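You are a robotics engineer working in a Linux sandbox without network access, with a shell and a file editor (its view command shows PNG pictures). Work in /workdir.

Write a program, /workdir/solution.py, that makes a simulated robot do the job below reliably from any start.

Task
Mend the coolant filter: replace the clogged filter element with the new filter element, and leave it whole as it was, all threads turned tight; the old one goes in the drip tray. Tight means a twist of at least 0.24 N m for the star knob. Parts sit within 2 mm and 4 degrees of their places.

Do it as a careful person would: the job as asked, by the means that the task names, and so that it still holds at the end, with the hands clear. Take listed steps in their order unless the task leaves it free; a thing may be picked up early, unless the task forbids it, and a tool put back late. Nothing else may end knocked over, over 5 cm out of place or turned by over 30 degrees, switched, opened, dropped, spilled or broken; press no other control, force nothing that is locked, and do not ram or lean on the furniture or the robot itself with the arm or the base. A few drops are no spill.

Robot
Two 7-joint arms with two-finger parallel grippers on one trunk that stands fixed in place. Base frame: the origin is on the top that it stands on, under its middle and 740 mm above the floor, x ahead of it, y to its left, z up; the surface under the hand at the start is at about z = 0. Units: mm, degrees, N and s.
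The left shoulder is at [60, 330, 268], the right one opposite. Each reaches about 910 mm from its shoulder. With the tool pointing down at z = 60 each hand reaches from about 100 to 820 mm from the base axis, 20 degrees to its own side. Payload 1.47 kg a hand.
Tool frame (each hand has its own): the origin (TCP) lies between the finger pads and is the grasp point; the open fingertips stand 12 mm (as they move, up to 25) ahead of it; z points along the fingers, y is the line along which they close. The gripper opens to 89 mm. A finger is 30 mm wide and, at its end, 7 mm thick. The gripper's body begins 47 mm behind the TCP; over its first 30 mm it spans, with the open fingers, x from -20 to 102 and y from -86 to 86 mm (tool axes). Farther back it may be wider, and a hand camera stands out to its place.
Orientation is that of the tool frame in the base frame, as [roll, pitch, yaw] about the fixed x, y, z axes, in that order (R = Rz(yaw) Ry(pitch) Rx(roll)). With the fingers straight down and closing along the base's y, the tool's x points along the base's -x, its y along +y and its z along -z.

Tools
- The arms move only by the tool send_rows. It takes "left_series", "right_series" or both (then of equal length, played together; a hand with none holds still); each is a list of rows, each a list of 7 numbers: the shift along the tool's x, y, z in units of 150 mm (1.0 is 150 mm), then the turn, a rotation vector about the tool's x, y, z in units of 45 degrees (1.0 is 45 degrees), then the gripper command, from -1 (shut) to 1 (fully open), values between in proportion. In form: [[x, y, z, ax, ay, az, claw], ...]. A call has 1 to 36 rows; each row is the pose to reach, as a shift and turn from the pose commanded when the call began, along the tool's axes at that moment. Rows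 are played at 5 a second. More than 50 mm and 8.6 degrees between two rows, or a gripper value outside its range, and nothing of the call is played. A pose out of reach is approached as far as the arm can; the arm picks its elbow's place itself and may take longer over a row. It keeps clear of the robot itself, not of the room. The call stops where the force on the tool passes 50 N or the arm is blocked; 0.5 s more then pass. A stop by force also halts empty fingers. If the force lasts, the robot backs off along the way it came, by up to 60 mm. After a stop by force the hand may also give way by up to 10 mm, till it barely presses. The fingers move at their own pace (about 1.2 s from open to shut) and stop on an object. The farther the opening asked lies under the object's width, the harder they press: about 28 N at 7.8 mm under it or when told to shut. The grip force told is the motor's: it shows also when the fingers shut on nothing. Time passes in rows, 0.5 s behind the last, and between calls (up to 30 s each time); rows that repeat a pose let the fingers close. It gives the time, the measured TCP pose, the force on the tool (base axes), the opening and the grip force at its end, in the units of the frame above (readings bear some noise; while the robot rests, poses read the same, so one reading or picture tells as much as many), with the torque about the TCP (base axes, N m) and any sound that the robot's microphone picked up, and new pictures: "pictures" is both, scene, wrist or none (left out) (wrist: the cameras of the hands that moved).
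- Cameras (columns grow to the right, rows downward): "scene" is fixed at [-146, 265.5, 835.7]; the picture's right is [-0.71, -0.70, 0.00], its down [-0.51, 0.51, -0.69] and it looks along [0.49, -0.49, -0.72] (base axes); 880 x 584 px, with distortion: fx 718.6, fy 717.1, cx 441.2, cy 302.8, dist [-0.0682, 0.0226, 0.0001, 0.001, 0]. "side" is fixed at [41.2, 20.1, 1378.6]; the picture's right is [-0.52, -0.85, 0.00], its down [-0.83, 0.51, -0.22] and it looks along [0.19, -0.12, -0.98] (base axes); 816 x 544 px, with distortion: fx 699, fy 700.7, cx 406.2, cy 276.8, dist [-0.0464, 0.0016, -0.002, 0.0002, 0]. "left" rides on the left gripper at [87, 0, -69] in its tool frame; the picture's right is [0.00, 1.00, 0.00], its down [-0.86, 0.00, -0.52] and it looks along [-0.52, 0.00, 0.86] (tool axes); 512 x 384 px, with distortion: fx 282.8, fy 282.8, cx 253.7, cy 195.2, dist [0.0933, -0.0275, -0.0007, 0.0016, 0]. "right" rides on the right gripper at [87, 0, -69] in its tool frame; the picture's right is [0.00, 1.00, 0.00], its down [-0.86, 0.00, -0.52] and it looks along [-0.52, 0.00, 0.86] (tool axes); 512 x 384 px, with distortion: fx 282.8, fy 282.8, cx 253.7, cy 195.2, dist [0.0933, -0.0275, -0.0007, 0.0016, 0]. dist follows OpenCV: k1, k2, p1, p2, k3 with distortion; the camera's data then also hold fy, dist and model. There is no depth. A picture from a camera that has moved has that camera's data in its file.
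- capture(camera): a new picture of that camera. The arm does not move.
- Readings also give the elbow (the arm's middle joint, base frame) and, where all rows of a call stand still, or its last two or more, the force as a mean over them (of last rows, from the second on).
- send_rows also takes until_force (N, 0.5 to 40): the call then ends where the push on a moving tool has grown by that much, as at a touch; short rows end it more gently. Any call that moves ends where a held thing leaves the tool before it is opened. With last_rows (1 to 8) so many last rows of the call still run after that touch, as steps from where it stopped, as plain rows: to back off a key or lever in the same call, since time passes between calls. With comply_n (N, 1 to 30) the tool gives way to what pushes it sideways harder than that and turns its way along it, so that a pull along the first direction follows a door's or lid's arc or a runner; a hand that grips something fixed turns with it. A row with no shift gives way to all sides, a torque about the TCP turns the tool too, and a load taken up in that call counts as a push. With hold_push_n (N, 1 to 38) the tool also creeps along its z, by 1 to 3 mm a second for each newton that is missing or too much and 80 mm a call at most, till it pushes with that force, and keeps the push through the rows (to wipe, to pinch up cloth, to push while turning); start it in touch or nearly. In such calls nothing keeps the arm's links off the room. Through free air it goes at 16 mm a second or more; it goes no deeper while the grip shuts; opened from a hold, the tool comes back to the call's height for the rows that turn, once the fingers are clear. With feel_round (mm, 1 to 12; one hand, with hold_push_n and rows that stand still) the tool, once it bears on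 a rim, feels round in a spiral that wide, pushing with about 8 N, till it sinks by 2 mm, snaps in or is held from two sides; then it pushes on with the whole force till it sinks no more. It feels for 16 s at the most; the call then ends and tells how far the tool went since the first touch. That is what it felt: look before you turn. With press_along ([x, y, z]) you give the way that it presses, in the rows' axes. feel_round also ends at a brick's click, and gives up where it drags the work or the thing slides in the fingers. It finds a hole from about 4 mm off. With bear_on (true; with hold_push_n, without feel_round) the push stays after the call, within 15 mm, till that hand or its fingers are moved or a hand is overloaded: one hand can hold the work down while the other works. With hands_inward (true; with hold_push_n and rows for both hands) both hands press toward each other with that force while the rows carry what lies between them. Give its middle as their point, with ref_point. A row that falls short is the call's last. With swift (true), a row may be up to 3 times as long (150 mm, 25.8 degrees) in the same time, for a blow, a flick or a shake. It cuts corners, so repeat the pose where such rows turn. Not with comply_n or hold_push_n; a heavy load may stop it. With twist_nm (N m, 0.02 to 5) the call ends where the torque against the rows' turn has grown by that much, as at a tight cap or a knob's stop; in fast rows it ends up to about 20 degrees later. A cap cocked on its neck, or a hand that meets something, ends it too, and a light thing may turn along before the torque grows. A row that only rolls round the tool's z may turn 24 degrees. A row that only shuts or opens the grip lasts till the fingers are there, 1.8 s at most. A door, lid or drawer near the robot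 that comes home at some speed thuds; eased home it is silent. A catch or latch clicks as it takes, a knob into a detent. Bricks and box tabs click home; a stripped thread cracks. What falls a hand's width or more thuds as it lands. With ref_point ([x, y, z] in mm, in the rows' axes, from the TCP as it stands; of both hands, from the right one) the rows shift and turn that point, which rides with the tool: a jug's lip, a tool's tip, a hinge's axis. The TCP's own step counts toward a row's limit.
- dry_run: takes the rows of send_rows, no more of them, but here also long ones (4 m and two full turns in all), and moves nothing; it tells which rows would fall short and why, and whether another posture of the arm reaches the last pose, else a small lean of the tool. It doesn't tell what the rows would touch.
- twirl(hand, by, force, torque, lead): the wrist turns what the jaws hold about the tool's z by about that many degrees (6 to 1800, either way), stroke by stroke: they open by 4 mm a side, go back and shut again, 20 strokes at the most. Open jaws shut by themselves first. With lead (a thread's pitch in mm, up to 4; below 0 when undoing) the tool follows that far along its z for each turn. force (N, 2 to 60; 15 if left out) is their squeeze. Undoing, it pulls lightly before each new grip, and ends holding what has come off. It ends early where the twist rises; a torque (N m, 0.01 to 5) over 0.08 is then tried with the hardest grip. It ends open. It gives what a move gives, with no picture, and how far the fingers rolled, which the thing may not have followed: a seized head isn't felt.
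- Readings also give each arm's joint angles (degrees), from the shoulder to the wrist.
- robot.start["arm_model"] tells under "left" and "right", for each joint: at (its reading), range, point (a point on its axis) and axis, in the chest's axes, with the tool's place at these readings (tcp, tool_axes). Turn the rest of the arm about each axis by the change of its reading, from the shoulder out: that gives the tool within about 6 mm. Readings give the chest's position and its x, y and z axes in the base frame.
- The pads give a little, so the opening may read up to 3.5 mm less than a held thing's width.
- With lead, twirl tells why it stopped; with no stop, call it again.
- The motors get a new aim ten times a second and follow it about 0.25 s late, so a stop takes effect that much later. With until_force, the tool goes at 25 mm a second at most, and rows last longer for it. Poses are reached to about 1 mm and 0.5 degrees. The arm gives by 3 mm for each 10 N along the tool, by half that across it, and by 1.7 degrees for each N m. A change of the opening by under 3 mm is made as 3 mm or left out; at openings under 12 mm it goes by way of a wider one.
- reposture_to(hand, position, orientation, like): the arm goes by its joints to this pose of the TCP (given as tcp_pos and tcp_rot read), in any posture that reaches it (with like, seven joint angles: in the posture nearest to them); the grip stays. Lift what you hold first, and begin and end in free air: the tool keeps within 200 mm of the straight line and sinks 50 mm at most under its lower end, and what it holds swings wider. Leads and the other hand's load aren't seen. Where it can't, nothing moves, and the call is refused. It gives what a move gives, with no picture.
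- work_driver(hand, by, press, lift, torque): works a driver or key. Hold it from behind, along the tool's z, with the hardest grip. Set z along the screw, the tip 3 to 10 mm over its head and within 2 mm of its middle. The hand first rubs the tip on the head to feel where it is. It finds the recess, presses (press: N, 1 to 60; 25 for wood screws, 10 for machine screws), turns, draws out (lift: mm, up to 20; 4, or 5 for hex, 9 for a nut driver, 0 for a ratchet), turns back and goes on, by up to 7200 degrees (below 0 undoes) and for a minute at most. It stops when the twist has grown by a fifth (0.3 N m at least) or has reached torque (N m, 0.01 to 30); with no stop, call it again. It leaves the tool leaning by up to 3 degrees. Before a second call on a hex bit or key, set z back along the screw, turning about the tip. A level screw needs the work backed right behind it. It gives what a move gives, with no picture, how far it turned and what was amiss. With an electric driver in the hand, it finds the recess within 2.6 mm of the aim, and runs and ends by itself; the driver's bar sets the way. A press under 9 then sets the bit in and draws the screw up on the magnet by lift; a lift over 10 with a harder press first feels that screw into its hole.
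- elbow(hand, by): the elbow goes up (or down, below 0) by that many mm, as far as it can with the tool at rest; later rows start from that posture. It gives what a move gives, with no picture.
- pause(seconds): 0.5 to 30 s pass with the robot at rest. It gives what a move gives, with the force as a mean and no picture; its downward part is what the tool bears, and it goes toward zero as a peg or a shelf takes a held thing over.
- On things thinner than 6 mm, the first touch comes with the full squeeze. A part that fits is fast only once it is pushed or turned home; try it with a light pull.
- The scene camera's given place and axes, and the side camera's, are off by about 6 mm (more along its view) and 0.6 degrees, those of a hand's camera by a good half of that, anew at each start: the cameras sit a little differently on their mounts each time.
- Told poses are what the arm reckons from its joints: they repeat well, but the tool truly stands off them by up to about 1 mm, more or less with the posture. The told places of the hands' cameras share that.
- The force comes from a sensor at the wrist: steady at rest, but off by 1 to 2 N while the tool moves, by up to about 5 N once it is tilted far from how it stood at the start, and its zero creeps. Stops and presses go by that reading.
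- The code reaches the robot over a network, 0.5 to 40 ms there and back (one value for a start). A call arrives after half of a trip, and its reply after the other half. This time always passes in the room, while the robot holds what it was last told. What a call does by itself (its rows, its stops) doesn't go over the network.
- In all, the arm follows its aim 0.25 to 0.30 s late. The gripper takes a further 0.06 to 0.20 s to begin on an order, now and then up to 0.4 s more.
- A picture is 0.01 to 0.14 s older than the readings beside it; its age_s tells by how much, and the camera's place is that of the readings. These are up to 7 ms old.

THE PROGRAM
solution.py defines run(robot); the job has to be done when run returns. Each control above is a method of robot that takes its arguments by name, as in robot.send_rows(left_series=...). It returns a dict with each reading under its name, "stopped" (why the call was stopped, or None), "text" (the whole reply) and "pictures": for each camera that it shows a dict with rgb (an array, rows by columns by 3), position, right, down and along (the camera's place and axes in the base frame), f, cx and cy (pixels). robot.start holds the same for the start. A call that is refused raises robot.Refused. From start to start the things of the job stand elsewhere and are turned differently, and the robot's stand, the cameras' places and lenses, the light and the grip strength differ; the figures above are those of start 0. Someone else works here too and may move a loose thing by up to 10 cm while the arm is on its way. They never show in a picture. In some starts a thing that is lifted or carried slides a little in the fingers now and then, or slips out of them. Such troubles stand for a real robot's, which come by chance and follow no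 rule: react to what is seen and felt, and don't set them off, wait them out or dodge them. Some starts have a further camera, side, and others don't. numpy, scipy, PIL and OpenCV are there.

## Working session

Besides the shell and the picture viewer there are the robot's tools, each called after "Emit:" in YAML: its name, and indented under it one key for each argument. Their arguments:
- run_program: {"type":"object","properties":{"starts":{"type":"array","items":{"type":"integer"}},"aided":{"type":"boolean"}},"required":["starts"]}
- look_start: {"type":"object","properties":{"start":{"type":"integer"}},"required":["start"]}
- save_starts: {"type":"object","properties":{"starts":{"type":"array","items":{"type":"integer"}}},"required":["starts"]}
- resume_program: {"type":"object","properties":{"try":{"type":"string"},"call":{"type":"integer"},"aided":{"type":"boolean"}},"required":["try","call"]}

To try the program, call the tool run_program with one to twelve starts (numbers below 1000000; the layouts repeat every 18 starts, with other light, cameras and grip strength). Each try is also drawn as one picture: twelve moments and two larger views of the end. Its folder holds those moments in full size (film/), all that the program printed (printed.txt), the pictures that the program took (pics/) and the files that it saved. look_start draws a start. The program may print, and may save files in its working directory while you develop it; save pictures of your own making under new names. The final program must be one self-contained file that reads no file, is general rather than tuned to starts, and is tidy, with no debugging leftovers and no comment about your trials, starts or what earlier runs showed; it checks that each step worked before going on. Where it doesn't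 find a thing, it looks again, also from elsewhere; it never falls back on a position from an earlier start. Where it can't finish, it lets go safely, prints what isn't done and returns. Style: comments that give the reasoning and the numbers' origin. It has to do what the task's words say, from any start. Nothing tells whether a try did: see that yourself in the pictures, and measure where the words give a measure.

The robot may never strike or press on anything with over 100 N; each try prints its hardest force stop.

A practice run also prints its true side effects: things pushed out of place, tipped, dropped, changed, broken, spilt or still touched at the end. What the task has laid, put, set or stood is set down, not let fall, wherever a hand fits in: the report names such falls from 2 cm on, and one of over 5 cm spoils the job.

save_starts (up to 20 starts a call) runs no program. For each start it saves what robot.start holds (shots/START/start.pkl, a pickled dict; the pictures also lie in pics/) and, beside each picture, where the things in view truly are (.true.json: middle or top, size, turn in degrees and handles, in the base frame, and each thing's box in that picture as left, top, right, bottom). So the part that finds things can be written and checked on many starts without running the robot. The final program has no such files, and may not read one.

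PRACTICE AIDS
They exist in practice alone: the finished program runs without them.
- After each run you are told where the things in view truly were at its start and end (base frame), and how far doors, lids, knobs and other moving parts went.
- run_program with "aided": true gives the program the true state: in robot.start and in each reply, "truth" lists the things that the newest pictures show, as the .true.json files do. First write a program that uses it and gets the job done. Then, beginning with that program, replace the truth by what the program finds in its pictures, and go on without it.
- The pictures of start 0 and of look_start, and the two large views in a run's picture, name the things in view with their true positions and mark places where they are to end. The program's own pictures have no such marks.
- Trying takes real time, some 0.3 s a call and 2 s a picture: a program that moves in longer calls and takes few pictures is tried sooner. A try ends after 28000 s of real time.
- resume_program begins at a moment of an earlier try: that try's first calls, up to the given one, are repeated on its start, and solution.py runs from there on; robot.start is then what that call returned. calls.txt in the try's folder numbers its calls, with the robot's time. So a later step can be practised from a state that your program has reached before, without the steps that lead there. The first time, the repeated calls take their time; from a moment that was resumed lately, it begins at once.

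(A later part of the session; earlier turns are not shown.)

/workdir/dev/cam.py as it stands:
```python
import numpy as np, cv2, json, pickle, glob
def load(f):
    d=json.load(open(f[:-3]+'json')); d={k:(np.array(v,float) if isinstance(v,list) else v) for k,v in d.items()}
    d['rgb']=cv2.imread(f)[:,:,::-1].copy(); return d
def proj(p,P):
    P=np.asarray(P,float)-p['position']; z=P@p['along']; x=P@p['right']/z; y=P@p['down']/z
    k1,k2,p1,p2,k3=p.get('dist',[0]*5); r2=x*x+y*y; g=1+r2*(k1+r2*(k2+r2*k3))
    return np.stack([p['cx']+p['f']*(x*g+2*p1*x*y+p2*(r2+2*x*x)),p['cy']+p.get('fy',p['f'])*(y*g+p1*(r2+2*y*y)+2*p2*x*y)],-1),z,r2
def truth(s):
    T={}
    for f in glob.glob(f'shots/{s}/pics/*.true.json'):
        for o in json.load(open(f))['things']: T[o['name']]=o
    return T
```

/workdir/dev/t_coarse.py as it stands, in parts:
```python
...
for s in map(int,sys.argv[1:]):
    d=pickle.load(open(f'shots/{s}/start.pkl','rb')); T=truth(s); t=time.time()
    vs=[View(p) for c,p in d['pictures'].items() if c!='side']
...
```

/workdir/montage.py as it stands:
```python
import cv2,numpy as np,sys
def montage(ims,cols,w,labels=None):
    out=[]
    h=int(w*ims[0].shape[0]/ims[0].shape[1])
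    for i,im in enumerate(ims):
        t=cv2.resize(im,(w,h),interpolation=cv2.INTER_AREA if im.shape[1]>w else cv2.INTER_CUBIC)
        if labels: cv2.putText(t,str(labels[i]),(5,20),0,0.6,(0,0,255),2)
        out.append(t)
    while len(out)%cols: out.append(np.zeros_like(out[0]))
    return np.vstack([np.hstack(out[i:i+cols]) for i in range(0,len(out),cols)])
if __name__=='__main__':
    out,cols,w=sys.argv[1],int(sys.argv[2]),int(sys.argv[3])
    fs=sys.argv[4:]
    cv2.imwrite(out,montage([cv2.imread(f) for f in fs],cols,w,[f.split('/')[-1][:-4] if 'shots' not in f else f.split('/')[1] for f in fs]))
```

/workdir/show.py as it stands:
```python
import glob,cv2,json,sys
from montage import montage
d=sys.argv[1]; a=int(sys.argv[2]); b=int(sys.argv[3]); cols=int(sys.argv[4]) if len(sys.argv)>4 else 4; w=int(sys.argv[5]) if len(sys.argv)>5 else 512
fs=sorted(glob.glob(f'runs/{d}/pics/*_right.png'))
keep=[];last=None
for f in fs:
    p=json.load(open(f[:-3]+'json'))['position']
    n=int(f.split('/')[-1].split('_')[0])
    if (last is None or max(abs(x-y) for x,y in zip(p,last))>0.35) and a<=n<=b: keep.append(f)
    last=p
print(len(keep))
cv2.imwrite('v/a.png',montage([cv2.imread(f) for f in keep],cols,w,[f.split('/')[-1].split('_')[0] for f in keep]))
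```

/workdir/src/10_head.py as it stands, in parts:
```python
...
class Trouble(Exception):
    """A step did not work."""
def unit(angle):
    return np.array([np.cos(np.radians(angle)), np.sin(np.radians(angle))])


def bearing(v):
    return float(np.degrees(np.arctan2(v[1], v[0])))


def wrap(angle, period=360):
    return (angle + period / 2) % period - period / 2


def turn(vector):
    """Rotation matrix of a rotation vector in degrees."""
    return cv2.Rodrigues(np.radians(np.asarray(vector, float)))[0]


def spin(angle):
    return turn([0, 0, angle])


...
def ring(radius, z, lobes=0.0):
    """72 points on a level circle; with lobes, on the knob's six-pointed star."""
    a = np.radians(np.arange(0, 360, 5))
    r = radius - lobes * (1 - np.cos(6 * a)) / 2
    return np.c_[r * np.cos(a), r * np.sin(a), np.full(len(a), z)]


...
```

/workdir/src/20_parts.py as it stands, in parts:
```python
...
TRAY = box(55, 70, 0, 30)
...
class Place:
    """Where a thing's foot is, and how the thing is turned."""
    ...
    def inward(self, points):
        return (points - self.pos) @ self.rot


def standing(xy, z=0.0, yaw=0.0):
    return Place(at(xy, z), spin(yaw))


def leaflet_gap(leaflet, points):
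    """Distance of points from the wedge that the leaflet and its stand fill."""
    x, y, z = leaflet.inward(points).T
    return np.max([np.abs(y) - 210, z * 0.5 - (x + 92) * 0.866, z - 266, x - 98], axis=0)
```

Emit:
resume_program:
  try: "005_start0"
  call: 124
  aided: true

```text
start 0: the program ran to its end; ended at 402 s after 35 calls; force stops 0; side effects: cf element is still touched; picture: runs/011_start0/film.png
truly, at the start (base frame, mm): new filter element middle [221.0, -162.0, 28.0], turned 152.0 degrees; filter housing middle [180.0, -10.0, 71.0], turned -90.0 degrees; sealing collar middle [180.0, -10.0, 116.0], turned -90.0 degrees; star knob middle [180.0, -10.0, 132.0], turned -90.0 degrees; tray top [481.0, -351.0, 4.0], turned -94.0 degrees; leaflet middle [499.0, -16.0, 133.0], turned -80.0 degrees; drip tray middle [481.0, -351.0, 15.0], turned -94.0 degrees
truly, at the end (base frame, mm): new filter element middle [180.0, -10.0, 117.0], turned -138.0 degrees; pressure plate middle [301.0, 20.0, 7.0], turned -90.0 degrees; filter housing middle [330.0, -131.0, 41.0], turned -90.0 degrees; sealing collar middle [231.0, 130.0, 5.0], turned -90.0 degrees; star knob middle [301.0, 100.0, 11.0], turned 0.0 degrees; clogged filter element middle [481.0, -353.0, 32.0], turned -150.0 degrees; tray top [481.0, -351.0, 4.0], turned -94.0 degrees; leaflet middle [499.0, -16.0, 133.0], turned -80.0 degrees
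3.9] stop stopped in row 4 (right hand): the force on the tool changed by as much as was asked; the commanded pose now lies on the row's line, as far along as the tool got
     [([179.0, -9.0, 111.0], 0)]
felt t 369.9 [179.7, -9.8, 100.3] [-179.4, 0.1, 70.0] F [0.6, 0.5, 0.4] T [-0.05, 0.01, -0.02] op 41.9 26.8 q [30.9, -15.0, 39.6, 152.6, 15.7, 40.2, -12.6] stop stopped in row 2 (right hand): it sank and bears again, or is held from two sides; the commanded pose is now the measured one
   >> ['the right tool went since the first touch: [0.4, -1.2, -45.9]', 'stopped in row 2 (right hand): it sank and bears again, or is held from two sides; the commanded pose is now the measured one']
     [([180.0, -10.0, 64.0], 0)]
touch (0, -3) t 374.9 [179.4, -13.0, 148.2] [179.9, -0.2, 69.9] F [0.2, 0.6, -0.7] T [-0.04, 0.01, -0.02] op 41.9 26.4 q [33.0, -23.5, 36.1, 149.9, 17.7, 50.6, -14.5] stop stopped in row 5 (right hand): the force on the tool changed by as much as was asked; the commanded pose now lies on the row's line, as far along as the tool got
     [([180.0, -13.0, 112.0], 2)]
felt t 382.7 [179.7, -9.3, 100.1] [-179.9, 1.0, 69.9] F [0.3, 0.5, 0.2] T [-0.07, 0.05, -0.02] op 41.9 27.4 q [30.7, -14.3, 40.0, 151.8, 14.0, 41.1, -10.9] stop stopped in row 2 (right hand): it sank and bears again, or is held from two sides; the commanded pose is now the measured one
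   >> ['the right tool went since the first touch: [-0.1, 2.5, -46.8]', 'stopped in row 2 (right hand): it sank and bears again, or is held from two sides; the commanded pose is now the measured one']
     [([180.0, -10.0, 64.0], 0)]
touch (0, 0) t 387.6 [180.2, -10.3, 146.6] [180.0, 0.1, 69.9] F [-0.1, 0.3, 0.1] T [-0.08, 0.11, -0.01] op 41.9 27.5 q [32.9, -22.4, 36.1, 149.3, 16.9, 50.4, -13.9] stop stopped in row 5 (right hand): the force on the tool changed by as much as was asked; the commanded pose now lies on the row's line, as far along as the tool got
     [([181.0, -11.0, 111.0], 1)]
felt t 400.2 [179.2, -9.5, 99.7] [179.8, 0.0, 69.6] F [0.3, -0.1, 0.2] T [-0.04, 0.01, -0.02] op 41.9 26.9 q [31.5, -15.0, 39.5, 152.8, 14.7, 39.8, -11.0] stop stopped in row 2 (right hand): it sank and bears again, or is held from two sides; the commanded pose is now the measured one
   >> ['the right tool went since the first touch: [-0.6, 0.0, -0.1]', 'stopped in row 2 (right hand): it sank and bears again, or is held from two sides; the commanded pose is now the measured one']
     [([180.0, -10.0, 64.0], 0)]
```

```bash
cd /workdir; cut -c1-130 runs/011_start0/printed.txt
```

```text
s t 336.8 [179.7, -9.5, 146.2] [-179.9, -0.2, 70.6] F [-0.3, 0.0, -0.6] T [-0.04, 0.08, -0.01] op 41.9 26.7 q [31.5, -22.8, 37.6, 
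touch (0, 0.7) t 339.8 [179.9, -9.2, 146.8] [-179.9, -0.3, 70.6] F [0.3, -0.2, -1.0] T [0.03, 0.05, -0.02] op 41.9 26.4 q [31.6, -
     [([180.0, -10.0, 111.0], 0)]
felt t 348.6 [179.3, -9.3, 100.5] [-179.9, -0.3, 70.0] F [0.9, 0.2, 0.1] T [-0.05, 0.07, -0.02] op 41.9 27.3 q [30.1, -15.6, 40.9,
   >> ['the right tool went since the first touch: [-0.5, -0.1, -0.1]', 'stopped in row 2 (right hand): it sank and bears again, o
     [([180.0, -10.0, 64.0], 0)]
touch (2, 0) t 353.2 [181.4, -10.1, 147.7] [-180.0, 0.0, 70.0] F [0.0, 0.1, -0.4] T [-0.01, 0.04, -0.01] op 41.9 27.0 q [31.8, -22
     [([182.0, -11.0, 112.0], 0)]
felt t 359.4 [179.1, -9.5, 100.1] [-180.0, -0.1, 70.0] F [0.4, 0.2, 0.0] T [-0.04, 0.07, -0.02] op 41.9 26.7 q [30.5, -15.4, 40.5,
   >> ['the right tool went since the first touch: [-1.7, -0.3, -46.8]', 'stopped in row 2 (right hand): it sank and bears again, 
     [([180.0, -10.0, 64.0], 0)]
touch (-2, 2) t 364.1 [178.3, -8.5, 147.2] [-179.8, 0.3, 70.0] F [0.9, -0.4, -0.5] T [-0.05, -0.02, -0.02] op 41.9 26.7 q [32.3, -
     [([179.0, -9.0, 111.0], 0)]
felt t 369.9 [179.7, -9.8, 100.3] [-179.4, 0.1, 70.0] F [0.6, 0.5, 0.4] T [-0.05, 0.01, -0.02] op 41.9 26.8 q [30.9, -15.0, 39.6, 
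   >> ['the right tool went since the first touch: [0.4, -1.2, -45.9]', 'stopped in row 2 (right hand): it sank and bears again, o
     [([180.0, -10.0, 64.0], 0)]
touch (0, -3) t 374.9 [179.4, -13.0, 148.2] [179.9, -0.2, 69.9] F [0.2, 0.6, -0.7] T [-0.04, 0.01, -0.02] op 41.9 26.4 q [33.0, -2
     [([180.0, -13.0, 112.0], 2)]
felt t 382.7 [179.7, -9.3, 100.1] [-179.9, 1.0, 69.9] F [0.3, 0.5, 0.2] T [-0.07, 0.05, -0.02] op 41.9 27.4 q [30.7, -14.3, 40.0, 
   >> ['the right tool went since the first touch: [-0.1, 2.5, -46.8]', 'stopped in row 2 (right hand): it sank and bears again, o
     [([180.0, -10.0, 64.0], 0)]
touch (0, 0) t 387.6 [180.2, -10.3, 146.6] [180.0, 0.1, 69.9] F [-0.1, 0.3, 0.1] T [-0.08, 0.11, -0.01] op 41.9 27.5 q [32.9, -22.
     [([181.0, -11.0, 111.0], 1)]
felt t 400.2 [179.2, -9.5, 99.7] [179.8, 0.0, 69.6] F [0.3, -0.1, 0.2] T [-0.04, 0.01, -0.02] op 41.9 26.9 q [31.5, -15.0, 39.5, 1
   >> ['the right tool went since the first touch: [-0.6, 0.0, -0.1]', 'stopped in row 2 (right hand): it sank and bears again, or
     [([180.0, -10.0, 64.0], 0)]
```

```bash
cd /workdir; ls runs/006_start14/pics runs/006_start14/film; python3 - <<'EOF'
import cv2,glob,numpy as np
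from montage import montage
fs=['shots/14/pics/000_scene.png','shots/14/pics/000_side.png']+sorted(glob.glob('runs/006_start14/pics/*scene.png'))[-1:]+sorted(glob.glob('runs/006_start4/pics/*scene.png'))[-1:]
cv2.imwrite('v/a.png',montage([cv2.imread(f) for f in fs],2,800,None))
EOF
```

```text
runs/006_start14/film:
00_0s.png
01_5s.png
02_5s.png
03_10s.png
04_10s.png
05_16s.png
06_16s.png
07_21s.png
08_21s.png
09_26s.png
10_26s.png
11_26s.png

runs/006_start14/pics:
000_left.json
000_left.png
000_right.json
000_right.png
000_scene.json
000_scene.png
000_side.json
000_side.png
009_right.json
009_right.png
009_scene.json
009_scene.png
```

View /workdir/v/a.png

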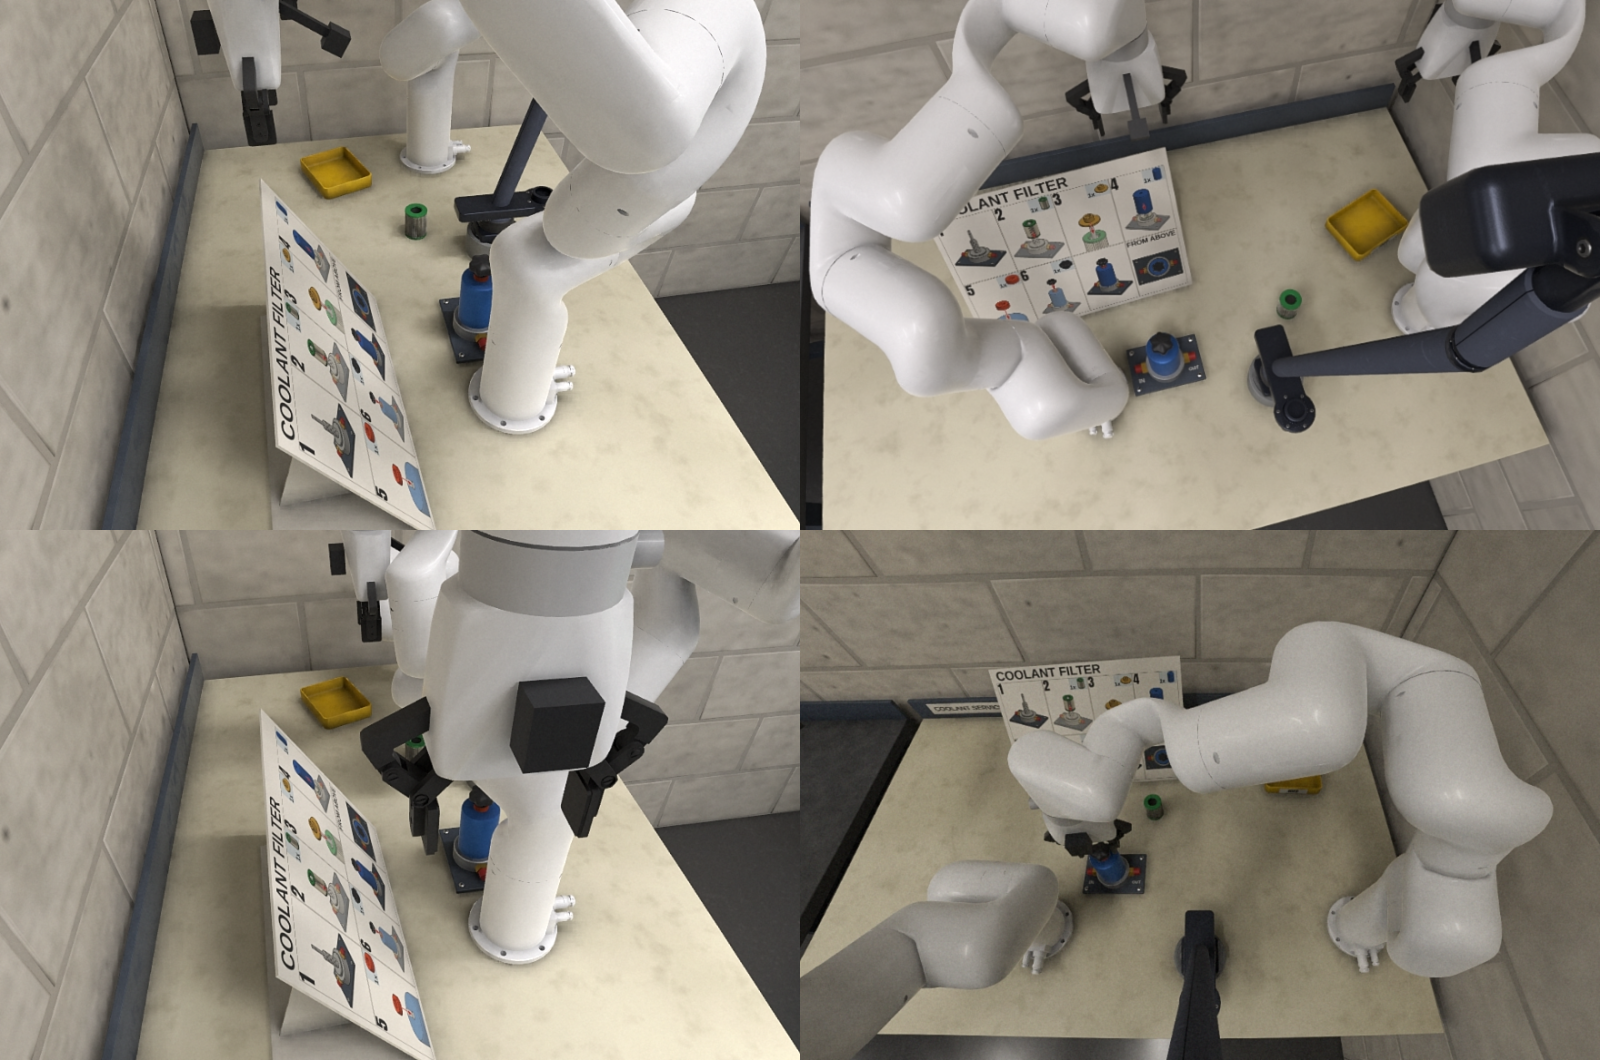

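```bash
cd /workdir; cat > src/40_arm.py <<'EOF'
# ---------------------------------------------------------------------- moving

def downward(yaw, lean=0.0):
    """The tool pointing down with its camera toward yaw; lean tips the wrist that way too."""
    return spin(yaw) @ turn([0, lean, 0]) @ turn([180, 0, 0])


def fingertip(opening):
    """How far the fingertips stand ahead of the TCP: they swing on arcs, from 25 mm shut to 12 mm open."""
    return 25.2 - 13.2 * ((opening - 16) / 73) ** 2


class Arm:
    """One arm: its kinematics, its newest readings and the commands that move it."""

    def __init__(self, robot, hand, readings):
        self.robot, self.hand, self.readings = robot, hand, readings
        model = robot.start["arm_model"][hand]
        chest = Place(np.array(readings["chest position"]), np.array(readings["chest axes"]).T)
        self.zero, self.limits = np.array(model["at"]), np.array(model["range"])
        self.points, self.axes = chest.outward(np.array(model["point"])), np.array(model["axis"]) @ chest.rot.T
        self.axes /= np.linalg.norm(self.axes, axis=1, keepdims=True)
        self.first = chest * Place(np.array(model["tcp"]), np.array(model["tool_axes"]).T)
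        self.base = self.points[0, :2]
        self.asked = self.opening
        self.load = None    # the held part, and its place in the tool's frame

    def reading(self, name):
        return np.array(self.readings[f"{self.hand}_{name}"], float)

    @property
    def tool(self):
        return Place(self.reading("tcp_pos"), Rotation.from_euler("xyz", self.reading("tcp_rot"), True).as_matrix())

    @property
    def joints(self):
        return self.reading("joint angles")

    @property
    def opening(self):
        return float(self.reading("opening"))

    def forward(self, q):
        """For rows of joint angles: the TCPs, the tools' axes, and a point and the axis of each joint."""
        rot, pos, points, axes = np.tile(np.eye(3), (len(q), 1, 1)), 0, [], []
        for i, (point, axis) in enumerate(zip(self.points, self.axes)):
            points.append(rot @ point + pos)
            axes.append(rot @ axis)
            rot = rot @ Rotation.from_rotvec(np.outer(q[:, i] - self.zero[i], axis), True).as_matrix()
            pos = points[-1] - rot @ point
        return rot @ self.first.pos + pos, rot @ self.first.rot, np.stack(points, 1), np.stack(axes, 1)

    def solve(self, tools, seeds):
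        """Joint angles for tool places, by damped least squares, and which of them are reached.

        The third joint stays as in the seeds: it picks the elbow's side.
        """
        want, want_rot = np.array([t.pos for t in tools]), np.array([t.rot for t in tools])
        q, free = np.array(seeds, float), [0, 1, 3, 4, 5, 6]
        for _ in range(20):
            pos, rot, points, axes = self.forward(q)
            miss = np.c_[want - pos, 200 * Rotation.from_matrix(want_rot @ rot.transpose(0, 2, 1)).as_rotvec()]
            slope = np.concatenate([np.cross(axes, pos[:, None] - points), 200 * axes], 2)[:, free]
            step = np.linalg.solve(slope @ slope.transpose(0, 2, 1) + 20 * np.eye(6), slope @ miss[..., None])
            q[:, free] += np.clip(np.degrees(step[..., 0]), -15, 15)
        inside = (q > self.limits[:, 0] + 2) & (q < self.limits[:, 1] - 2)
        return q, inside.all(1) & (np.abs(miss).max(1) < 1)

    def seed(self, tool, swivel):
        """A posture near that for a tool place: elbow up, and swivel degrees to the side."""
        azimuth, sign = bearing(tool.xy - self.base), np.sign(self.axes[0, 2])
        return [sign * azimuth - swivel, 0, swivel, 120, 0, 60, wrap(sign * (azimuth - tool.yaw))]

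    def body(self, q, opening, load):
        """Balls that cover arm, hand and load in rows of postures: their centres and radii."""
        pos, rot, points, axes = self.forward(q)
        shoulder, elbow, wrist, flange = (points[:, i] for i in (0, 3, 4, 6))
        links = [(shoulder + side * 65 * axes[:, 1], 60) for side in (-1, 1)]
        links += [(elbow + side * 45 * axes[:, 3], 55) for side in (-1, 1)]
        links += [((shoulder + points[:, 2]) / 2, 65), (points[:, 2], 60), (wrist, 60), (flange, 55)]
        links += [(elbow + (wrist - elbow) * k / 4, 65) for k in (1, 2, 3)]
        half, tip = opening / 2, fingertip(opening)
        hand = [((x, side * (half + 3), tip - 8), 8) for x in (-8, 8) for side in (-1, 1)]
        hand += [((0, side * (half + out), tip - back), 16) for out, back in ((3, 28), (12, 50), (26, 72))
                 for side in (-1, 1)]
        hand += [((0, side * 35, -85), 38) for side in (-1, 1)]
        hand += [((0, 0, -135), 55), ((50, 0, -95), 20), ((87, 0, -69), 22)]
        if load:
            part, place = load
            low = min(part.radius, part.height / 2)
            hand += [(place.outward(np.array([0, 0, z])), part.radius) for z in (low, part.height - low)]
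        centres = [c for c, _ in links] + [rot @ np.array(c, float) + pos for c, _ in hand]
        return np.stack(centres, 1), np.array([r for _, r in links + hand], float)

    def call(self, control, **arguments):
        """Use a control of the robot, keep the readings, and give the reason for a stop, if any."""
        reply = getattr(self.robot, control)(**arguments)
        self.readings.update(reply)
        return reply["stopped"]

    def send(self, steps, **options):
        """Play rows of shift (mm) and turn (degrees) in the tool's axes."""
        claw = float(np.clip(self.asked / 44.5 - 1, -1, 1))
        rows = [[*(np.array(step, float) / ([150] * 3 + [45] * 3)).tolist(), claw] for step in steps]
        return self.call("send_rows", **{self.hand + "_series": rows}, **options)

    def move(self, goal, pace=30.0, **options):
        """Take the tool straight to a place, by pace mm and 6 degrees a row at most."""
        while True:
            way = self.tool.inverse() * goal
            whole = np.r_[way.pos, Rotation.from_matrix(way.rot).as_rotvec(degrees=True)]
            count = int(max(np.linalg.norm(whole[:3]) / pace, np.linalg.norm(whole[3:]) / 6)) + 1
            stopped = self.send([whole * k / count for k in range(1, min(count, 36) + 1)], **options)
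            if stopped or count <= 36:
                return stopped

    def set_fingers(self, opening):
        self.asked = opening
        self.send([np.zeros(6)])

    def assume(self, q):
        """Go to a posture by the joints."""
        pos, rot, _, _ = self.forward(q[None])
        return self.call("reposture_to", hand=self.hand, position=pos[0].tolist(), like=q.tolist(),
                         orientation=Rotation.from_matrix(rot[0]).as_euler("xyz", True).tolist())


class Room:
    """What is known to stand about, and ways that keep clear of it."""

    def __init__(self, arms):
        self.arms = arms
        self.leaflet = None
        self.posts = {}     # name: (xy, radius, height) of an upright cylinder round the thing
        # No wall can stand where the arms start or where their shoulders swing.
        self.known = [ring(140, 0)[:, :2] + arm.base for arm in arms]
        for arm in arms:
            centres, radii = arm.body(arm.joints[None], arm.opening, None)
            self.known += [ring(r, 0)[::6, :2] + c[:2] for c, r in zip(centres[0], radii)]

    def vouch(self, points):
        """Something stands at these points, so no wall does."""
        self.known.append(points[:, :2])

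    def wall_gap(self, points):
        """How far points lie inside the outline of all that is known: walls may stand anywhere beyond."""
        sides = ConvexHull(np.concatenate(self.known)).equations
        return -(points[..., :2] @ sides[:, :2].T + sides[:, 2]).max(-1)

    def gap(self, points, arm, ignore=()):
        """Distance of points from the things, the trunk and the other arm."""
        other = next(a for a in self.arms if a is not arm)
        posts = [post for name, post in self.posts.items() if name not in ignore]
        posts += [(other.base, 52, 270), (other.base, 66, 20), (arm.base, 66, 20), (arm.base, 52, 200)]
        gaps = []
        for xy, radius, height in posts:
            out, over = np.linalg.norm(points[..., :2] - xy, axis=-1) - radius, points[..., 2] - height
            gaps.append(np.where((out > 0) & (over > 0), np.hypot(out, over), np.maximum(out, over)))
        # The trunk: a foot with a bracket, and a pole that leans back.
        balls = [((0, 0, 30), 55), ((45, 0, 95), 38)] + [((-16 * k, 0, 100 + 60 * k), 42) for k in range(11)]
        centres, radii = other.body(other.joints[None], other.opening, None)
        gaps += [np.linalg.norm(points - c, axis=-1) - r for c, r in balls + list(zip(centres[0], radii))]
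        if self.leaflet:
            gaps.append(leaflet_gap(self.leaflet, points))
        return np.min(gaps, axis=0)

    def judge(self, arm, q, opening, load, ignore=()):
        """For rows of postures: the least gap, and a score in mm that grows with gaps up to 35 mm.

        Passing the known outline costs less than nearing a thing, for mostly no wall is there.
        """
        centres, radii = arm.body(q, opening, load)
        gaps = np.c_[self.gap(centres[:, 2:], arm, ignore) - radii[2:]]
        beyond = np.minimum(self.wall_gap(centres) - radii, 10).min(1)
        return gaps.min(1), np.minimum(gaps.min(1), 35) + 0.2 * np.minimum(gaps, 35).mean(1) + 0.5 * beyond

    def choose(self, arm, tools, rise, opening, load, ignore=(), bonus=0.0):
        """The best of several tool places, each to be entered from rise mm above: it and the posture up there."""
        swivels = np.repeat([0, -25, 25, -50, 50], len(tools))
        options = list(tools) * 5
        q = [arm.seed(tool, swivel) for tool, swivel in zip(options, swivels)]
        # A small swivel and a last joint near its middle leave room for whatever comes next.
        score = np.tile(np.zeros(len(tools)) + bonus, 5) - 0.08 * np.abs(swivels) - 0.05 * np.abs(np.array(q)[:, 6])
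        scores = []
        for share in (0, 0.25, 0.6, 1):
            q, reached = arm.solve([tool.raised(share * rise) for tool in options], q)
            gap, here = self.judge(arm, q, opening, load, ignore)
            scores.append(np.where(reached & (gap > 0), here, -np.inf))
        score += np.min(scores, axis=0)
        best = int(score.argmax())
        if score[best] == -np.inf:
            raise Trouble("the hand has no room there")
        return options[best], q[best]

    def routes(self, arm, goal):
        """Ways to a posture that touch nothing known, best first: direct, or by a posture set in, out, up or aside."""
        middle = (arm.joints + goal) / 2
        pos, rot, _, _ = arm.forward(middle[None])
        outward = at(unit(bearing(pos[0, :2] - arm.base)), 0)
        detours = [(out, up, swivel) for out in (0, -90, -180, 90) for up in (0, 40, 100, 180) for swivel in (0, -30, 30)]
        vias, reached = arm.solve([Place(pos[0] + out * outward, rot[0]).raised(up) for out, up, _ in detours],
                                  [middle + np.array([-swivel, 0, swivel, 0, 0, 0, 0]) for _, _, swivel in detours])
        ways = np.array([np.r_[np.linspace(arm.joints, via, 13)[1:], np.linspace(via, goal, 13)[1:]]
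                         for via in vias[reached]]).reshape(-1, 24, 7)
        gap, score = self.judge(arm, ways.reshape(-1, 7), arm.opening, arm.load)
        gap, score = gap.reshape(-1, 24).min(1), score.reshape(-1, 24)
        score = score.min(1) + score.mean(1) - 0.1 * np.linalg.norm(vias[reached] - middle, axis=1)
        return [ways[i] for i in np.argsort(-score) if gap[i] > 0]

    def travel(self, arm, goal):
        """Bring the arm to a posture; gives the reason if it was stopped on the way."""
        for attempt in range(6):
            routes = self.routes(arm, goal)
            if len(routes) <= attempt:
                break
            try:
                return arm.assume(routes[attempt][11]) or arm.assume(goal)
            except arm.robot.Refused:
                pass
        raise Trouble(f"the {arm.hand} arm finds no free way")


EOF
python3 - <<'EOF'
import re
s=open('/workdir/src/20_parts.py').read()
s=s.replace('''        return (points - self.pos) @ self.rot
''','''        return (points - self.pos) @ self.rot

    def inverse(self):
        return Place(-self.pos @ self.rot, self.rot.T)

    def raised(self, height):
        return Place(self.pos + [0, 0, height], self.rot)

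    def __mul__(self, other):
        return Place(self.outward(other.pos), self.rot @ other.rot)
''')
s=s.replace("x, y, z = leaflet.inward(points).T","x, y, z = np.moveaxis(leaflet.inward(points), -1, 0)")
open('/workdir/src/20_parts.py','w').write(s)
EOF
cat > dev/t_plan.py <<'EOF'
import sys,time,pickle; sys.path.insert(0,'dev')
import glob
exec(''.join(open(f).read() for f in sorted(glob.glob('src/[1-4]*.py'))))
from cam import truth
np.set_printoptions(precision=0,suppress=True,linewidth=190)
class R: pass
for s in map(int,sys.argv[1:]):
    d=pickle.load(open(f'shots/{s}/start.pkl','rb')); T=truth(s); t=time.time()
    rb=R(); rb.start=d; rd=dict(d)
    a,l=Arm(rb,'right',rd),Arm(rb,'left',rd); room=Room([a,l])
    F=np.array(T['filter housing']['centre'][:2]); by=T['filter housing']['yaw']+90
    N=np.array(T['new filter element']['centre'][:2]); Tr=np.array(T['tray']['top'][:2])
    room.leaflet=standing(T['leaflet']['centre'][:2],0,T['leaflet']['yaw']+90)
    room.vouch(room.leaflet.outward(box(97,210,0,1))); room.vouch(standing(Tr,0,T['tray']['yaw']+90).outward(TRAY))
    room.posts={'f':(F,30,143),'n':(N,21,56),'t':(Tr,85,30)}
    bench=standing(F,0,by)
    def wall(arm,q,op=60):
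        c,r=arm.body(np.atleast_2d(q),op,None); p=bench.inward(c)
        return round(float(np.minimum(490-p[...,0]-r,665+p[...,1]-r).min()))
    # left
    tools=[Place(at(l.base+r*unit(az),z),downward(az+y)) for az in range(-15,136,15) for r in (260,330,400) for z in (400,) for y in (0,90)]
    q,ok=l.solve(tools,[l.seed(t_,0) for t_ in tools])
    c,r=l.body(q,89,None)
    work=np.array([at(a.base+(F-a.base)*k,z) for k in (1,0.8) for z in (200,300,400,500,600)])
    far=(np.linalg.norm(c[:,:,None]-work,axis=-1).min(2)-r)
    g,sc=room.judge(l,q,89,None)
    score=np.where(ok&(g>0),sc+np.minimum(far.min(1),150)*2+np.minimum(far,250).mean(1),-1e9); i=score.argmax()
    rt=room.routes(l,q[i])
    print(s,'left az',round(bearing(tools[i].xy-l.base)),round(np.linalg.norm(tools[i].xy-l.base)),'far',round(far[i].min()),'wall',wall(l,rt[0],89),end=' | ')
    rd['left_joint angles']=q[i]
    for name,xy,z,rise,op,ig in (('f',F,96,150,62,'f'),('n',N,60,140,62,'n'),('f',F,96,150,62,'f'),('t',Tr,64,140,62,'t'),('f',F,108,150,80,'f')):
        try:
            tools=[Place(at(xy,z),downward(y,ln)) for ln in (0,) for y in range(0,360,20)]
            try: tool,qh=room.choose(a,tools,rise,op,None,ig)
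            except Trouble:
                az=bearing(xy-a.base)
                tools=[Place(at(xy,z),downward(y,ln)) for ln in (10,-10,20,-20) for y in range(0,360,20)]
                tool,qh=room.choose(a,tools,rise,op,None,ig,bonus=-np.repeat([10,10,20,20],18)); print('LEAN',end=' ')
            rd['right_opening']=op
            rt=room.routes(a,qh); ql,_=a.solve([tool],[qh])
            print(name,'y',round(wrap(tool.yaw-bearing(xy-a.base))),'sw',round(qh[2]),'g',round(room.judge(a,np.r_[ql,qh[None]],op,None,ig)[0].min()),round(room.judge(a,rt[0],op,None)[0].min()),'w',wall(a,rt[0]),end=' | ')
            rd['right_joint angles']=qh
        except Exception as e: print(name,'FAIL',repr(e),end=' | ')
    print(round(time.time()-t,1))
EOF
python3 dev/t_plan.py $(seq 0 17)
```

```text
0 left az -15 400 far 236 wall 117 | f y -9 sw 0 g 48 80 w 166 | n y -6 sw 0 g 59 69 w 121 | f y -9 sw 0 g 48 69 w 127 | t y 43 sw 0 g 48 29 w 87 | f y -9 sw 0 g 48 29 w 86 | 0.9
1 left az 15 330 far 142 wall 162 | f y -50 sw 0 g 42 79 w 47 | n y 101 sw 0 g 15 17 w 63 | f y -50 sw 0 g 42 31 w 84 | t y 109 sw 0 g 147 74 w 71 | f y 10 sw 0 g 39 67 w 72 | 0.9
2 left az 15 330 far 142 wall 156 | f y 10 sw 0 g 79 79 w 36 | n y 4 sw 0 g 38 58 w 99 | f y 10 sw 0 g 79 58 w 99 | t y 108 sw 0 g 146 79 w 72 | f y 10 sw 0 g 77 77 w 72 | 0.9
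3 left az 15 330 far 142 wall 156 | f y 10 sw 0 g 48 79 w 53 | n y -78 sw 0 g 36 56 w 101 | f y 10 sw 0 g 48 56 w 101 | t y 127 sw 0 g 40 18 w 48 | f y 10 sw 0 g 52 15 w 64 | 0.9
4 left az 0 400 far 79 wall 98 | f y -77 sw 0 g 28 43 w 32 | n y 2 sw 0 g 71 48 w 50 | f y -77 sw 0 g 28 43 w 51 | t y 26 sw 0 g 146 65 w 22 | f y -77 sw 0 g 27 48 w 23 | 0.9
5 left az 15 330 far 142 wall 225 | f y 10 sw 0 g 79 79 w 70 | n y -23 sw 0 g 46 67 w 59 | f y 10 sw 0 g 79 59 w 69 | t y 104 sw 0 g 41 34 w 73 | f y 10 sw 0 g 77 34 w 73 | 0.9
6 left az -15 330 far 284 wall 168 | f y -6 sw -50 g 52 79 w 113 | LEAN n y -19 sw 0 g 17 80 w 142 | f y -6 sw -50 g 52 79 w 142 | t y 31 sw 25 g 78 85 w 114 | f y -6 sw 0 g 53 69 w 155 | 1.1
7 left az 15 400 far 142 wall 163 | f y 10 sw 0 g 70 59 w 80 | n y 2 sw 0 g 80 75 w 7 | f y 10 sw 0 g 70 75 w 17 | t y 112 sw 0 g 84 52 w 78 | f y 10 sw 0 g 71 49 w 79 | 0.6
8 left az -15 330 far 395 wall 53 | f y 1 sw 0 g 52 83 w 389 | n y -105 sw 25 g 17 57 w 389 | f y 1 sw 0 g 52 64 w 389 | t y 13 sw 0 g 87 86 w 259 | f y 1 sw 0 g 60 101 w 258 | 0.7
9 left az -15 400 far 236 wall 114 | f y -9 sw -50 g 48 83 w 131 | LEAN n y -118 sw -25 g 38 62 w 104 | f y -9 sw -50 g 48 62 w 110 | t y 70 sw 0 g 147 76 w 101 | f y -9 sw -50 g 48 77 w 100 | 0.8
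10 left az -15 400 far 386 wall 18 | f y 1 sw 0 g 117 83 w 349 | n y -9 sw 0 g 101 86 w 261 | f y 1 sw 0 g 117 83 w 261 | LEAN t y 140 sw 0 g 51 79 w 170 | f y 1 sw 0 g 126 84 w 191 | 0.9
11 left az -15 330 far 325 wall 130 | f y -1 sw 0 g 76 83 w 152 | LEAN n y 10 sw 0 g 22 57 w 207 | f y -1 sw 0 g 76 57 w 199 | t y 43 sw 50 g 102 59 w 151 | f y -1 sw 0 g 76 60 w 151 | 0.8
12 left az -15 400 far 173 wall 167 | f y -5 sw 0 g 107 83 w 22 | n y -10 sw -25 g 68 80 w 38 | f y -5 sw 0 g 107 80 w 44 | t y 120 sw 0 g 86 33 w 103 | f y -5 sw 0 g 108 35 w 113 | 0.7
13 left az -15 400 far 97 wall 51 | f y -102 sw 0 g 41 52 w 86 | n y -67 sw 0 g 38 56 w 95 | f y -102 sw 0 g 41 52 w 97 | t y -3 sw 0 g 62 57 w -57 | f y -102 sw 0 g 39 57 w -48 | 0.7
14 left az 45 260 far 41 wall 103 | LEAN f y 172 sw 0 g 18 5 w 20 | n y 5 sw 0 g 15 23 w -96 | LEAN f y 172 sw 0 g 18 10 w -85 | t y 8 sw 25 g 83 20 w 20 | LEAN f y -168 sw 0 g 7 13 w 20 | 1.2
15 left az -15 400 far 236 wall 119 | f y -9 sw 0 g 48 83 w 59 | n y 6 sw -25 g 28 71 w 54 | f y -9 sw 0 g 48 68 w 63 | t y 108 sw 0 g 53 57 w 130 | f y -9 sw 0 g 48 53 w 136 | 0.7
16 left az -15 400 far 187 wall 118 | f y 8 sw 0 g 53 83 w 125 | n y 1 sw 0 g 37 60 w 89 | f y 8 sw 0 g 53 60 w 97 | t y 26 sw 50 g 81 60 w 131 | f y 8 sw 0 g 53 58 w 131 | 0.7
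17 left az -15 260 far 414 wall 37 | f y -4 sw 0 g 57 83 w 323 | n y -10 sw 0 g 13 58 w 267 | f y -4 sw 0 g 57 59 w 267 | t y -114 sw 0 g 105 66 w 150 | f y -4 sw 0 g 59 91 w 169 | 0.8
```

```bash
cd /workdir; python3 - <<'EOF'
s=open('/workdir/src/40_arm.py').read()
s=s.replace("""        # No wall can stand where the arms start or where their shoulders swing.
        self.known = [ring(140, 0)[:, :2] + arm.base for arm in arms]
""","""        # No wall can stand where the arms start, where their shoulders swing, or in the aisle behind them.
        self.known = [ring(140, 0)[::3, :2] + arm.base - [back, 0] for arm in arms for back in (0, 200)]
""")
s=s.replace("""        swivels = np.repeat([0, -25, 25, -50, 50], len(tools))
        options = list(tools) * 5
""","""        swivels = np.repeat([0, -25, 25, -50, 50, -75, 75], len(tools))
        options = list(tools) * 7
""").replace("np.zeros(len(tools)) + bonus, 5)","np.zeros(len(tools)) + bonus, 7)")
s=s.replace("for swivel in (0, -30, 30)]","for swivel in (0, -35, 35)]")
open('/workdir/src/40_arm.py','w').write(s)
s=open('/workdir/dev/t_plan.py').read()
s=s.replace("for az in range(-15,136,15) for r in (260,330,400) for z in (400,) for y in (0,90)","for az in range(-90,136,15) for r in (260,330,400) for z in (400,620) for y in (0,)")
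s=s.replace("round(np.linalg.norm(tools[i].xy-l.base)),'far'","round(np.linalg.norm(tools[i].xy-l.base)),tools[i].pos[2],'far'")
open('/workdir/dev/t_plan.py','w').write(s)
EOF
python3 dev/t_plan.py $(seq 0 17)
```

```text
0 left az -15 260 620.0 far 231 wall 190 | f y -9 sw 50 g 48 70 w 209 | n y -6 sw 25 g 59 71 w 213 | f y -9 sw 50 g 48 71 w 217 | t y 43 sw 0 g 48 41 w 100 | f y -9 sw 50 g 48 41 w 105 | 0.9
1 left az 0 260 620.0 far 153 wall 191 | f y -50 sw 0 g 42 83 w 47 | n y 101 sw 0 g 15 27 w 63 | f y -50 sw 0 g 42 31 w 63 | t y 109 sw 0 g 147 74 w 71 | f y 10 sw 0 g 39 67 w 72 | 1.0
2 left az 15 260 620.0 far 142 wall 247 | f y 10 sw 0 g 79 79 w 36 | n y 4 sw 0 g 38 58 w 99 | f y 10 sw 0 g 79 58 w 99 | t y 108 sw 0 g 146 79 w 72 | f y 10 sw 0 g 77 77 w 72 | 0.9
3 left az 0 260 620.0 far 153 wall 170 | f y 10 sw 0 g 48 83 w 53 | n y -78 sw 0 g 36 56 w 101 | f y 10 sw 0 g 48 56 w 101 | t y 127 sw 0 g 40 35 w 48 | f y 10 sw 0 g 52 31 w 62 | 1.0
4 left az 0 400 400.0 far 79 wall 98 | f y -77 sw 0 g 28 43 w 32 | n y 2 sw 0 g 71 48 w 50 | f y -77 sw 0 g 28 43 w 51 | t y 26 sw 0 g 146 65 w 22 | f y -77 sw 0 g 27 48 w 23 | 1.0
5 left az 0 260 620.0 far 153 wall 261 | f y 10 sw 0 g 89 83 w 63 | n y -23 sw 25 g 46 73 w 79 | f y 10 sw 0 g 89 73 w 81 | t y 104 sw 0 g 41 34 w 73 | f y 10 sw 0 g 86 34 w 73 | 1.0
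6 left az -30 260 620.0 far 209 wall 203 | f y -6 sw 50 g 52 62 w 231 | LEAN n y -79 sw 25 g 31 66 w 270 | f y -6 sw 50 g 52 62 w 270 | t y 131 sw 0 g 74 69 w 223 | f y -6 sw 25 g 53 95 w 219 | 1.2
7 left az 15 330 400.0 far 142 wall 153 | f y 10 sw 0 g 70 78 w 74 | n y 2 sw 50 g 80 89 w 70 | f y 10 sw 0 g 70 79 w 70 | t y 112 sw 0 g 84 58 w 74 | f y 10 sw 0 g 71 59 w 74 | 0.8
8 left az -90 260 620.0 far 319 wall 170 | f y 1 sw 0 g 52 78 w 389 | n y -125 sw 0 g 28 54 w 398 | f y 1 sw 0 g 52 54 w 389 | t y 13 sw 0 g 87 82 w 293 | f y 1 sw 0 g 60 95 w 296 | 0.9
9 left az -15 330 400.0 far 235 wall 144 | f y -9 sw 50 g 48 83 w 156 | LEAN n y -58 sw 50 g 37 58 w 220 | f y -9 sw 50 g 48 59 w 220 | t y 70 sw 0 g 147 89 w 143 | f y -9 sw 50 g 48 91 w 143 | 1.1
10 left az -90 260 620.0 far 319 wall 170 | f y 1 sw 0 g 117 83 w 356 | n y -9 sw 0 g 101 82 w 298 | f y 1 sw 0 g 117 82 w 301 | LEAN t y 140 sw 0 g 51 82 w 189 | f y 1 sw 0 g 126 84 w 191 | 1.3
11 left az -30 260 620.0 far 255 wall 243 | f y -1 sw 25 g 76 83 w 202 | LEAN n y -30 sw 25 g 38 73 w 284 | f y -1 sw 25 g 76 58 w 276 | t y 43 sw 0 g 120 61 w 149 | f y -1 sw 25 g 76 74 w 186 | 1.1
12 left az -15 400 400.0 far 173 wall 167 | f y -5 sw 0 g 107 83 w 28 | n y -10 sw 0 g 68 73 w 93 | f y -5 sw 0 g 107 73 w 95 | t y 120 sw 0 g 86 35 w 103 | f y -5 sw 0 g 108 41 w 111 | 0.9
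13 left az -15 400 400.0 far 97 wall 68 | f y -102 sw 0 g 41 52 w 86 | n y -67 sw 0 g 38 56 w 95 | f y -102 sw 0 g 41 52 w 97 | t y -3 sw 25 g 62 59 w 7 | f y -102 sw 0 g 39 57 w 16 | 0.9
14 left az -30 330 400.0 far 44 wall 127 | LEAN f y -148 sw 0 g 29 29 w -3 | n y 25 sw 50 g 21 31 w 21 | LEAN f y -148 sw 0 g 29 29 w 21 | t y 8 sw 25 g 83 48 w -1 | LEAN f y -148 sw 0 g 30 30 w -2 | 1.8
15 left az -15 330 400.0 far 235 wall 183 | f y -9 sw 0 g 48 83 w 58 | n y -14 sw 0 g 29 62 w 109 | f y -9 sw 0 g 48 60 w 115 | t y 108 sw 0 g 53 57 w 130 | f y -9 sw 0 g 48 53 w 136 | 0.9
16 left az -15 400 400.0 far 187 wall 118 | f y 8 sw 0 g 53 83 w 144 | n y 1 sw 50 g 37 75 w 159 | f y 8 sw 0 g 53 75 w 158 | t y 46 sw 0 g 137 75 w 158 | f y 8 sw 0 g 53 76 w 155 | 0.7
17 left az -90 260 620.0 far 283 wall 120 | f y -4 sw 25 g 57 83 w 332 | n y 50 sw 50 g 43 66 w 361 | f y -4 sw 25 g 57 66 w 361 | t y -114 sw 0 g 105 99 w 150 | f y -4 sw 25 g 59 100 w 166 | 0.7
```

```bash
cd /workdir; python3 - <<'EOF'
s=open('/workdir/src/40_arm.py').read()
s=s.replace("[ring(r, 0)[::6, :2] + c[:2] for c, r","[ring(r - 20, 0)[::6, :2] + c[:2] for c, r")
s=s.replace("+ 0.5 * beyond","+ 0.7 * beyond")
open('/workdir/src/40_arm.py','w').write(s)
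s=open('/workdir/dev/t_plan.py').read()
s=s.replace("sc+np.minimum(far.min(1),150)*2+np.minimum(far,250).mean(1)","sc+np.minimum(far.min(1),120)*15+np.minimum(far.min(1),200)")
open('/workdir/dev/t_plan.py','w').write(s)
EOF
python3 dev/t_plan.py 1 3 4 7 12 13 14; python3 show.py 002_start0 0 100 4 480
```

```text
1 left az 0 260 620.0 far 153 wall 191 | f y -50 sw 0 g 42 83 w 53 | n y 101 sw 0 g 15 27 w 63 | f y -50 sw 0 g 42 31 w 63 | t y 129 sw 0 g 147 73 w 71 | f y 10 sw 0 g 39 69 w 72 | 1.0
3 left az 0 260 620.0 far 153 wall 170 | f y 10 sw 0 g 48 83 w 59 | n y -78 sw 0 g 36 56 w 101 | f y 10 sw 0 g 48 56 w 101 | t y 127 sw 0 g 40 35 w 48 | f y 10 sw 0 g 52 31 w 62 | 1.0
4 left az 90 260 620.0 far 94 wall 231 | f y -117 sw 0 g 37 48 w 32 | n y 2 sw 0 g 71 54 w 50 | f y -117 sw 0 g 37 48 w 51 | t y 26 sw 0 g 146 70 w 22 | f y -117 sw 0 g 36 47 w 23 | 1.0
7 left az 0 260 620.0 far 153 wall 167 | f y 10 sw 0 g 70 78 w 74 | n y 2 sw 50 g 80 90 w 70 | f y 10 sw 0 g 70 83 w 70 | t y 112 sw 0 g 84 58 w 74 | f y 10 sw 0 g 71 59 w 74 | 0.8
12 left az -15 330 400.0 far 177 wall 232 | f y -5 sw 0 g 107 83 w 28 | n y -10 sw 0 g 68 73 w 93 | f y -5 sw 0 g 107 73 w 95 | t y 120 sw 0 g 86 35 w 103 | f y -5 sw 0 g 108 41 w 111 | 0.9
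13 left az -30 260 620.0 far 108 wall 169 | f y -2 sw 0 g 53 53 w 86 | n y -67 sw 0 g 38 57 w 95 | f y -2 sw 0 g 53 53 w 97 | t y -3 sw 25 g 62 62 w 7 | f y -2 sw 0 g 54 58 w 16 | 1.0
14 left az 60 260 620.0 far 56 wall 156 | LEAN f y 152 sw 25 g 37 37 w -1 | n y 25 sw 50 g 21 30 w 4 | LEAN f y 152 sw 25 g 37 30 w 4 | t y 28 sw 25 g 83 33 w 17 | LEAN f y 152 sw 25 g 36 28 w 16 | 1.8
13
```

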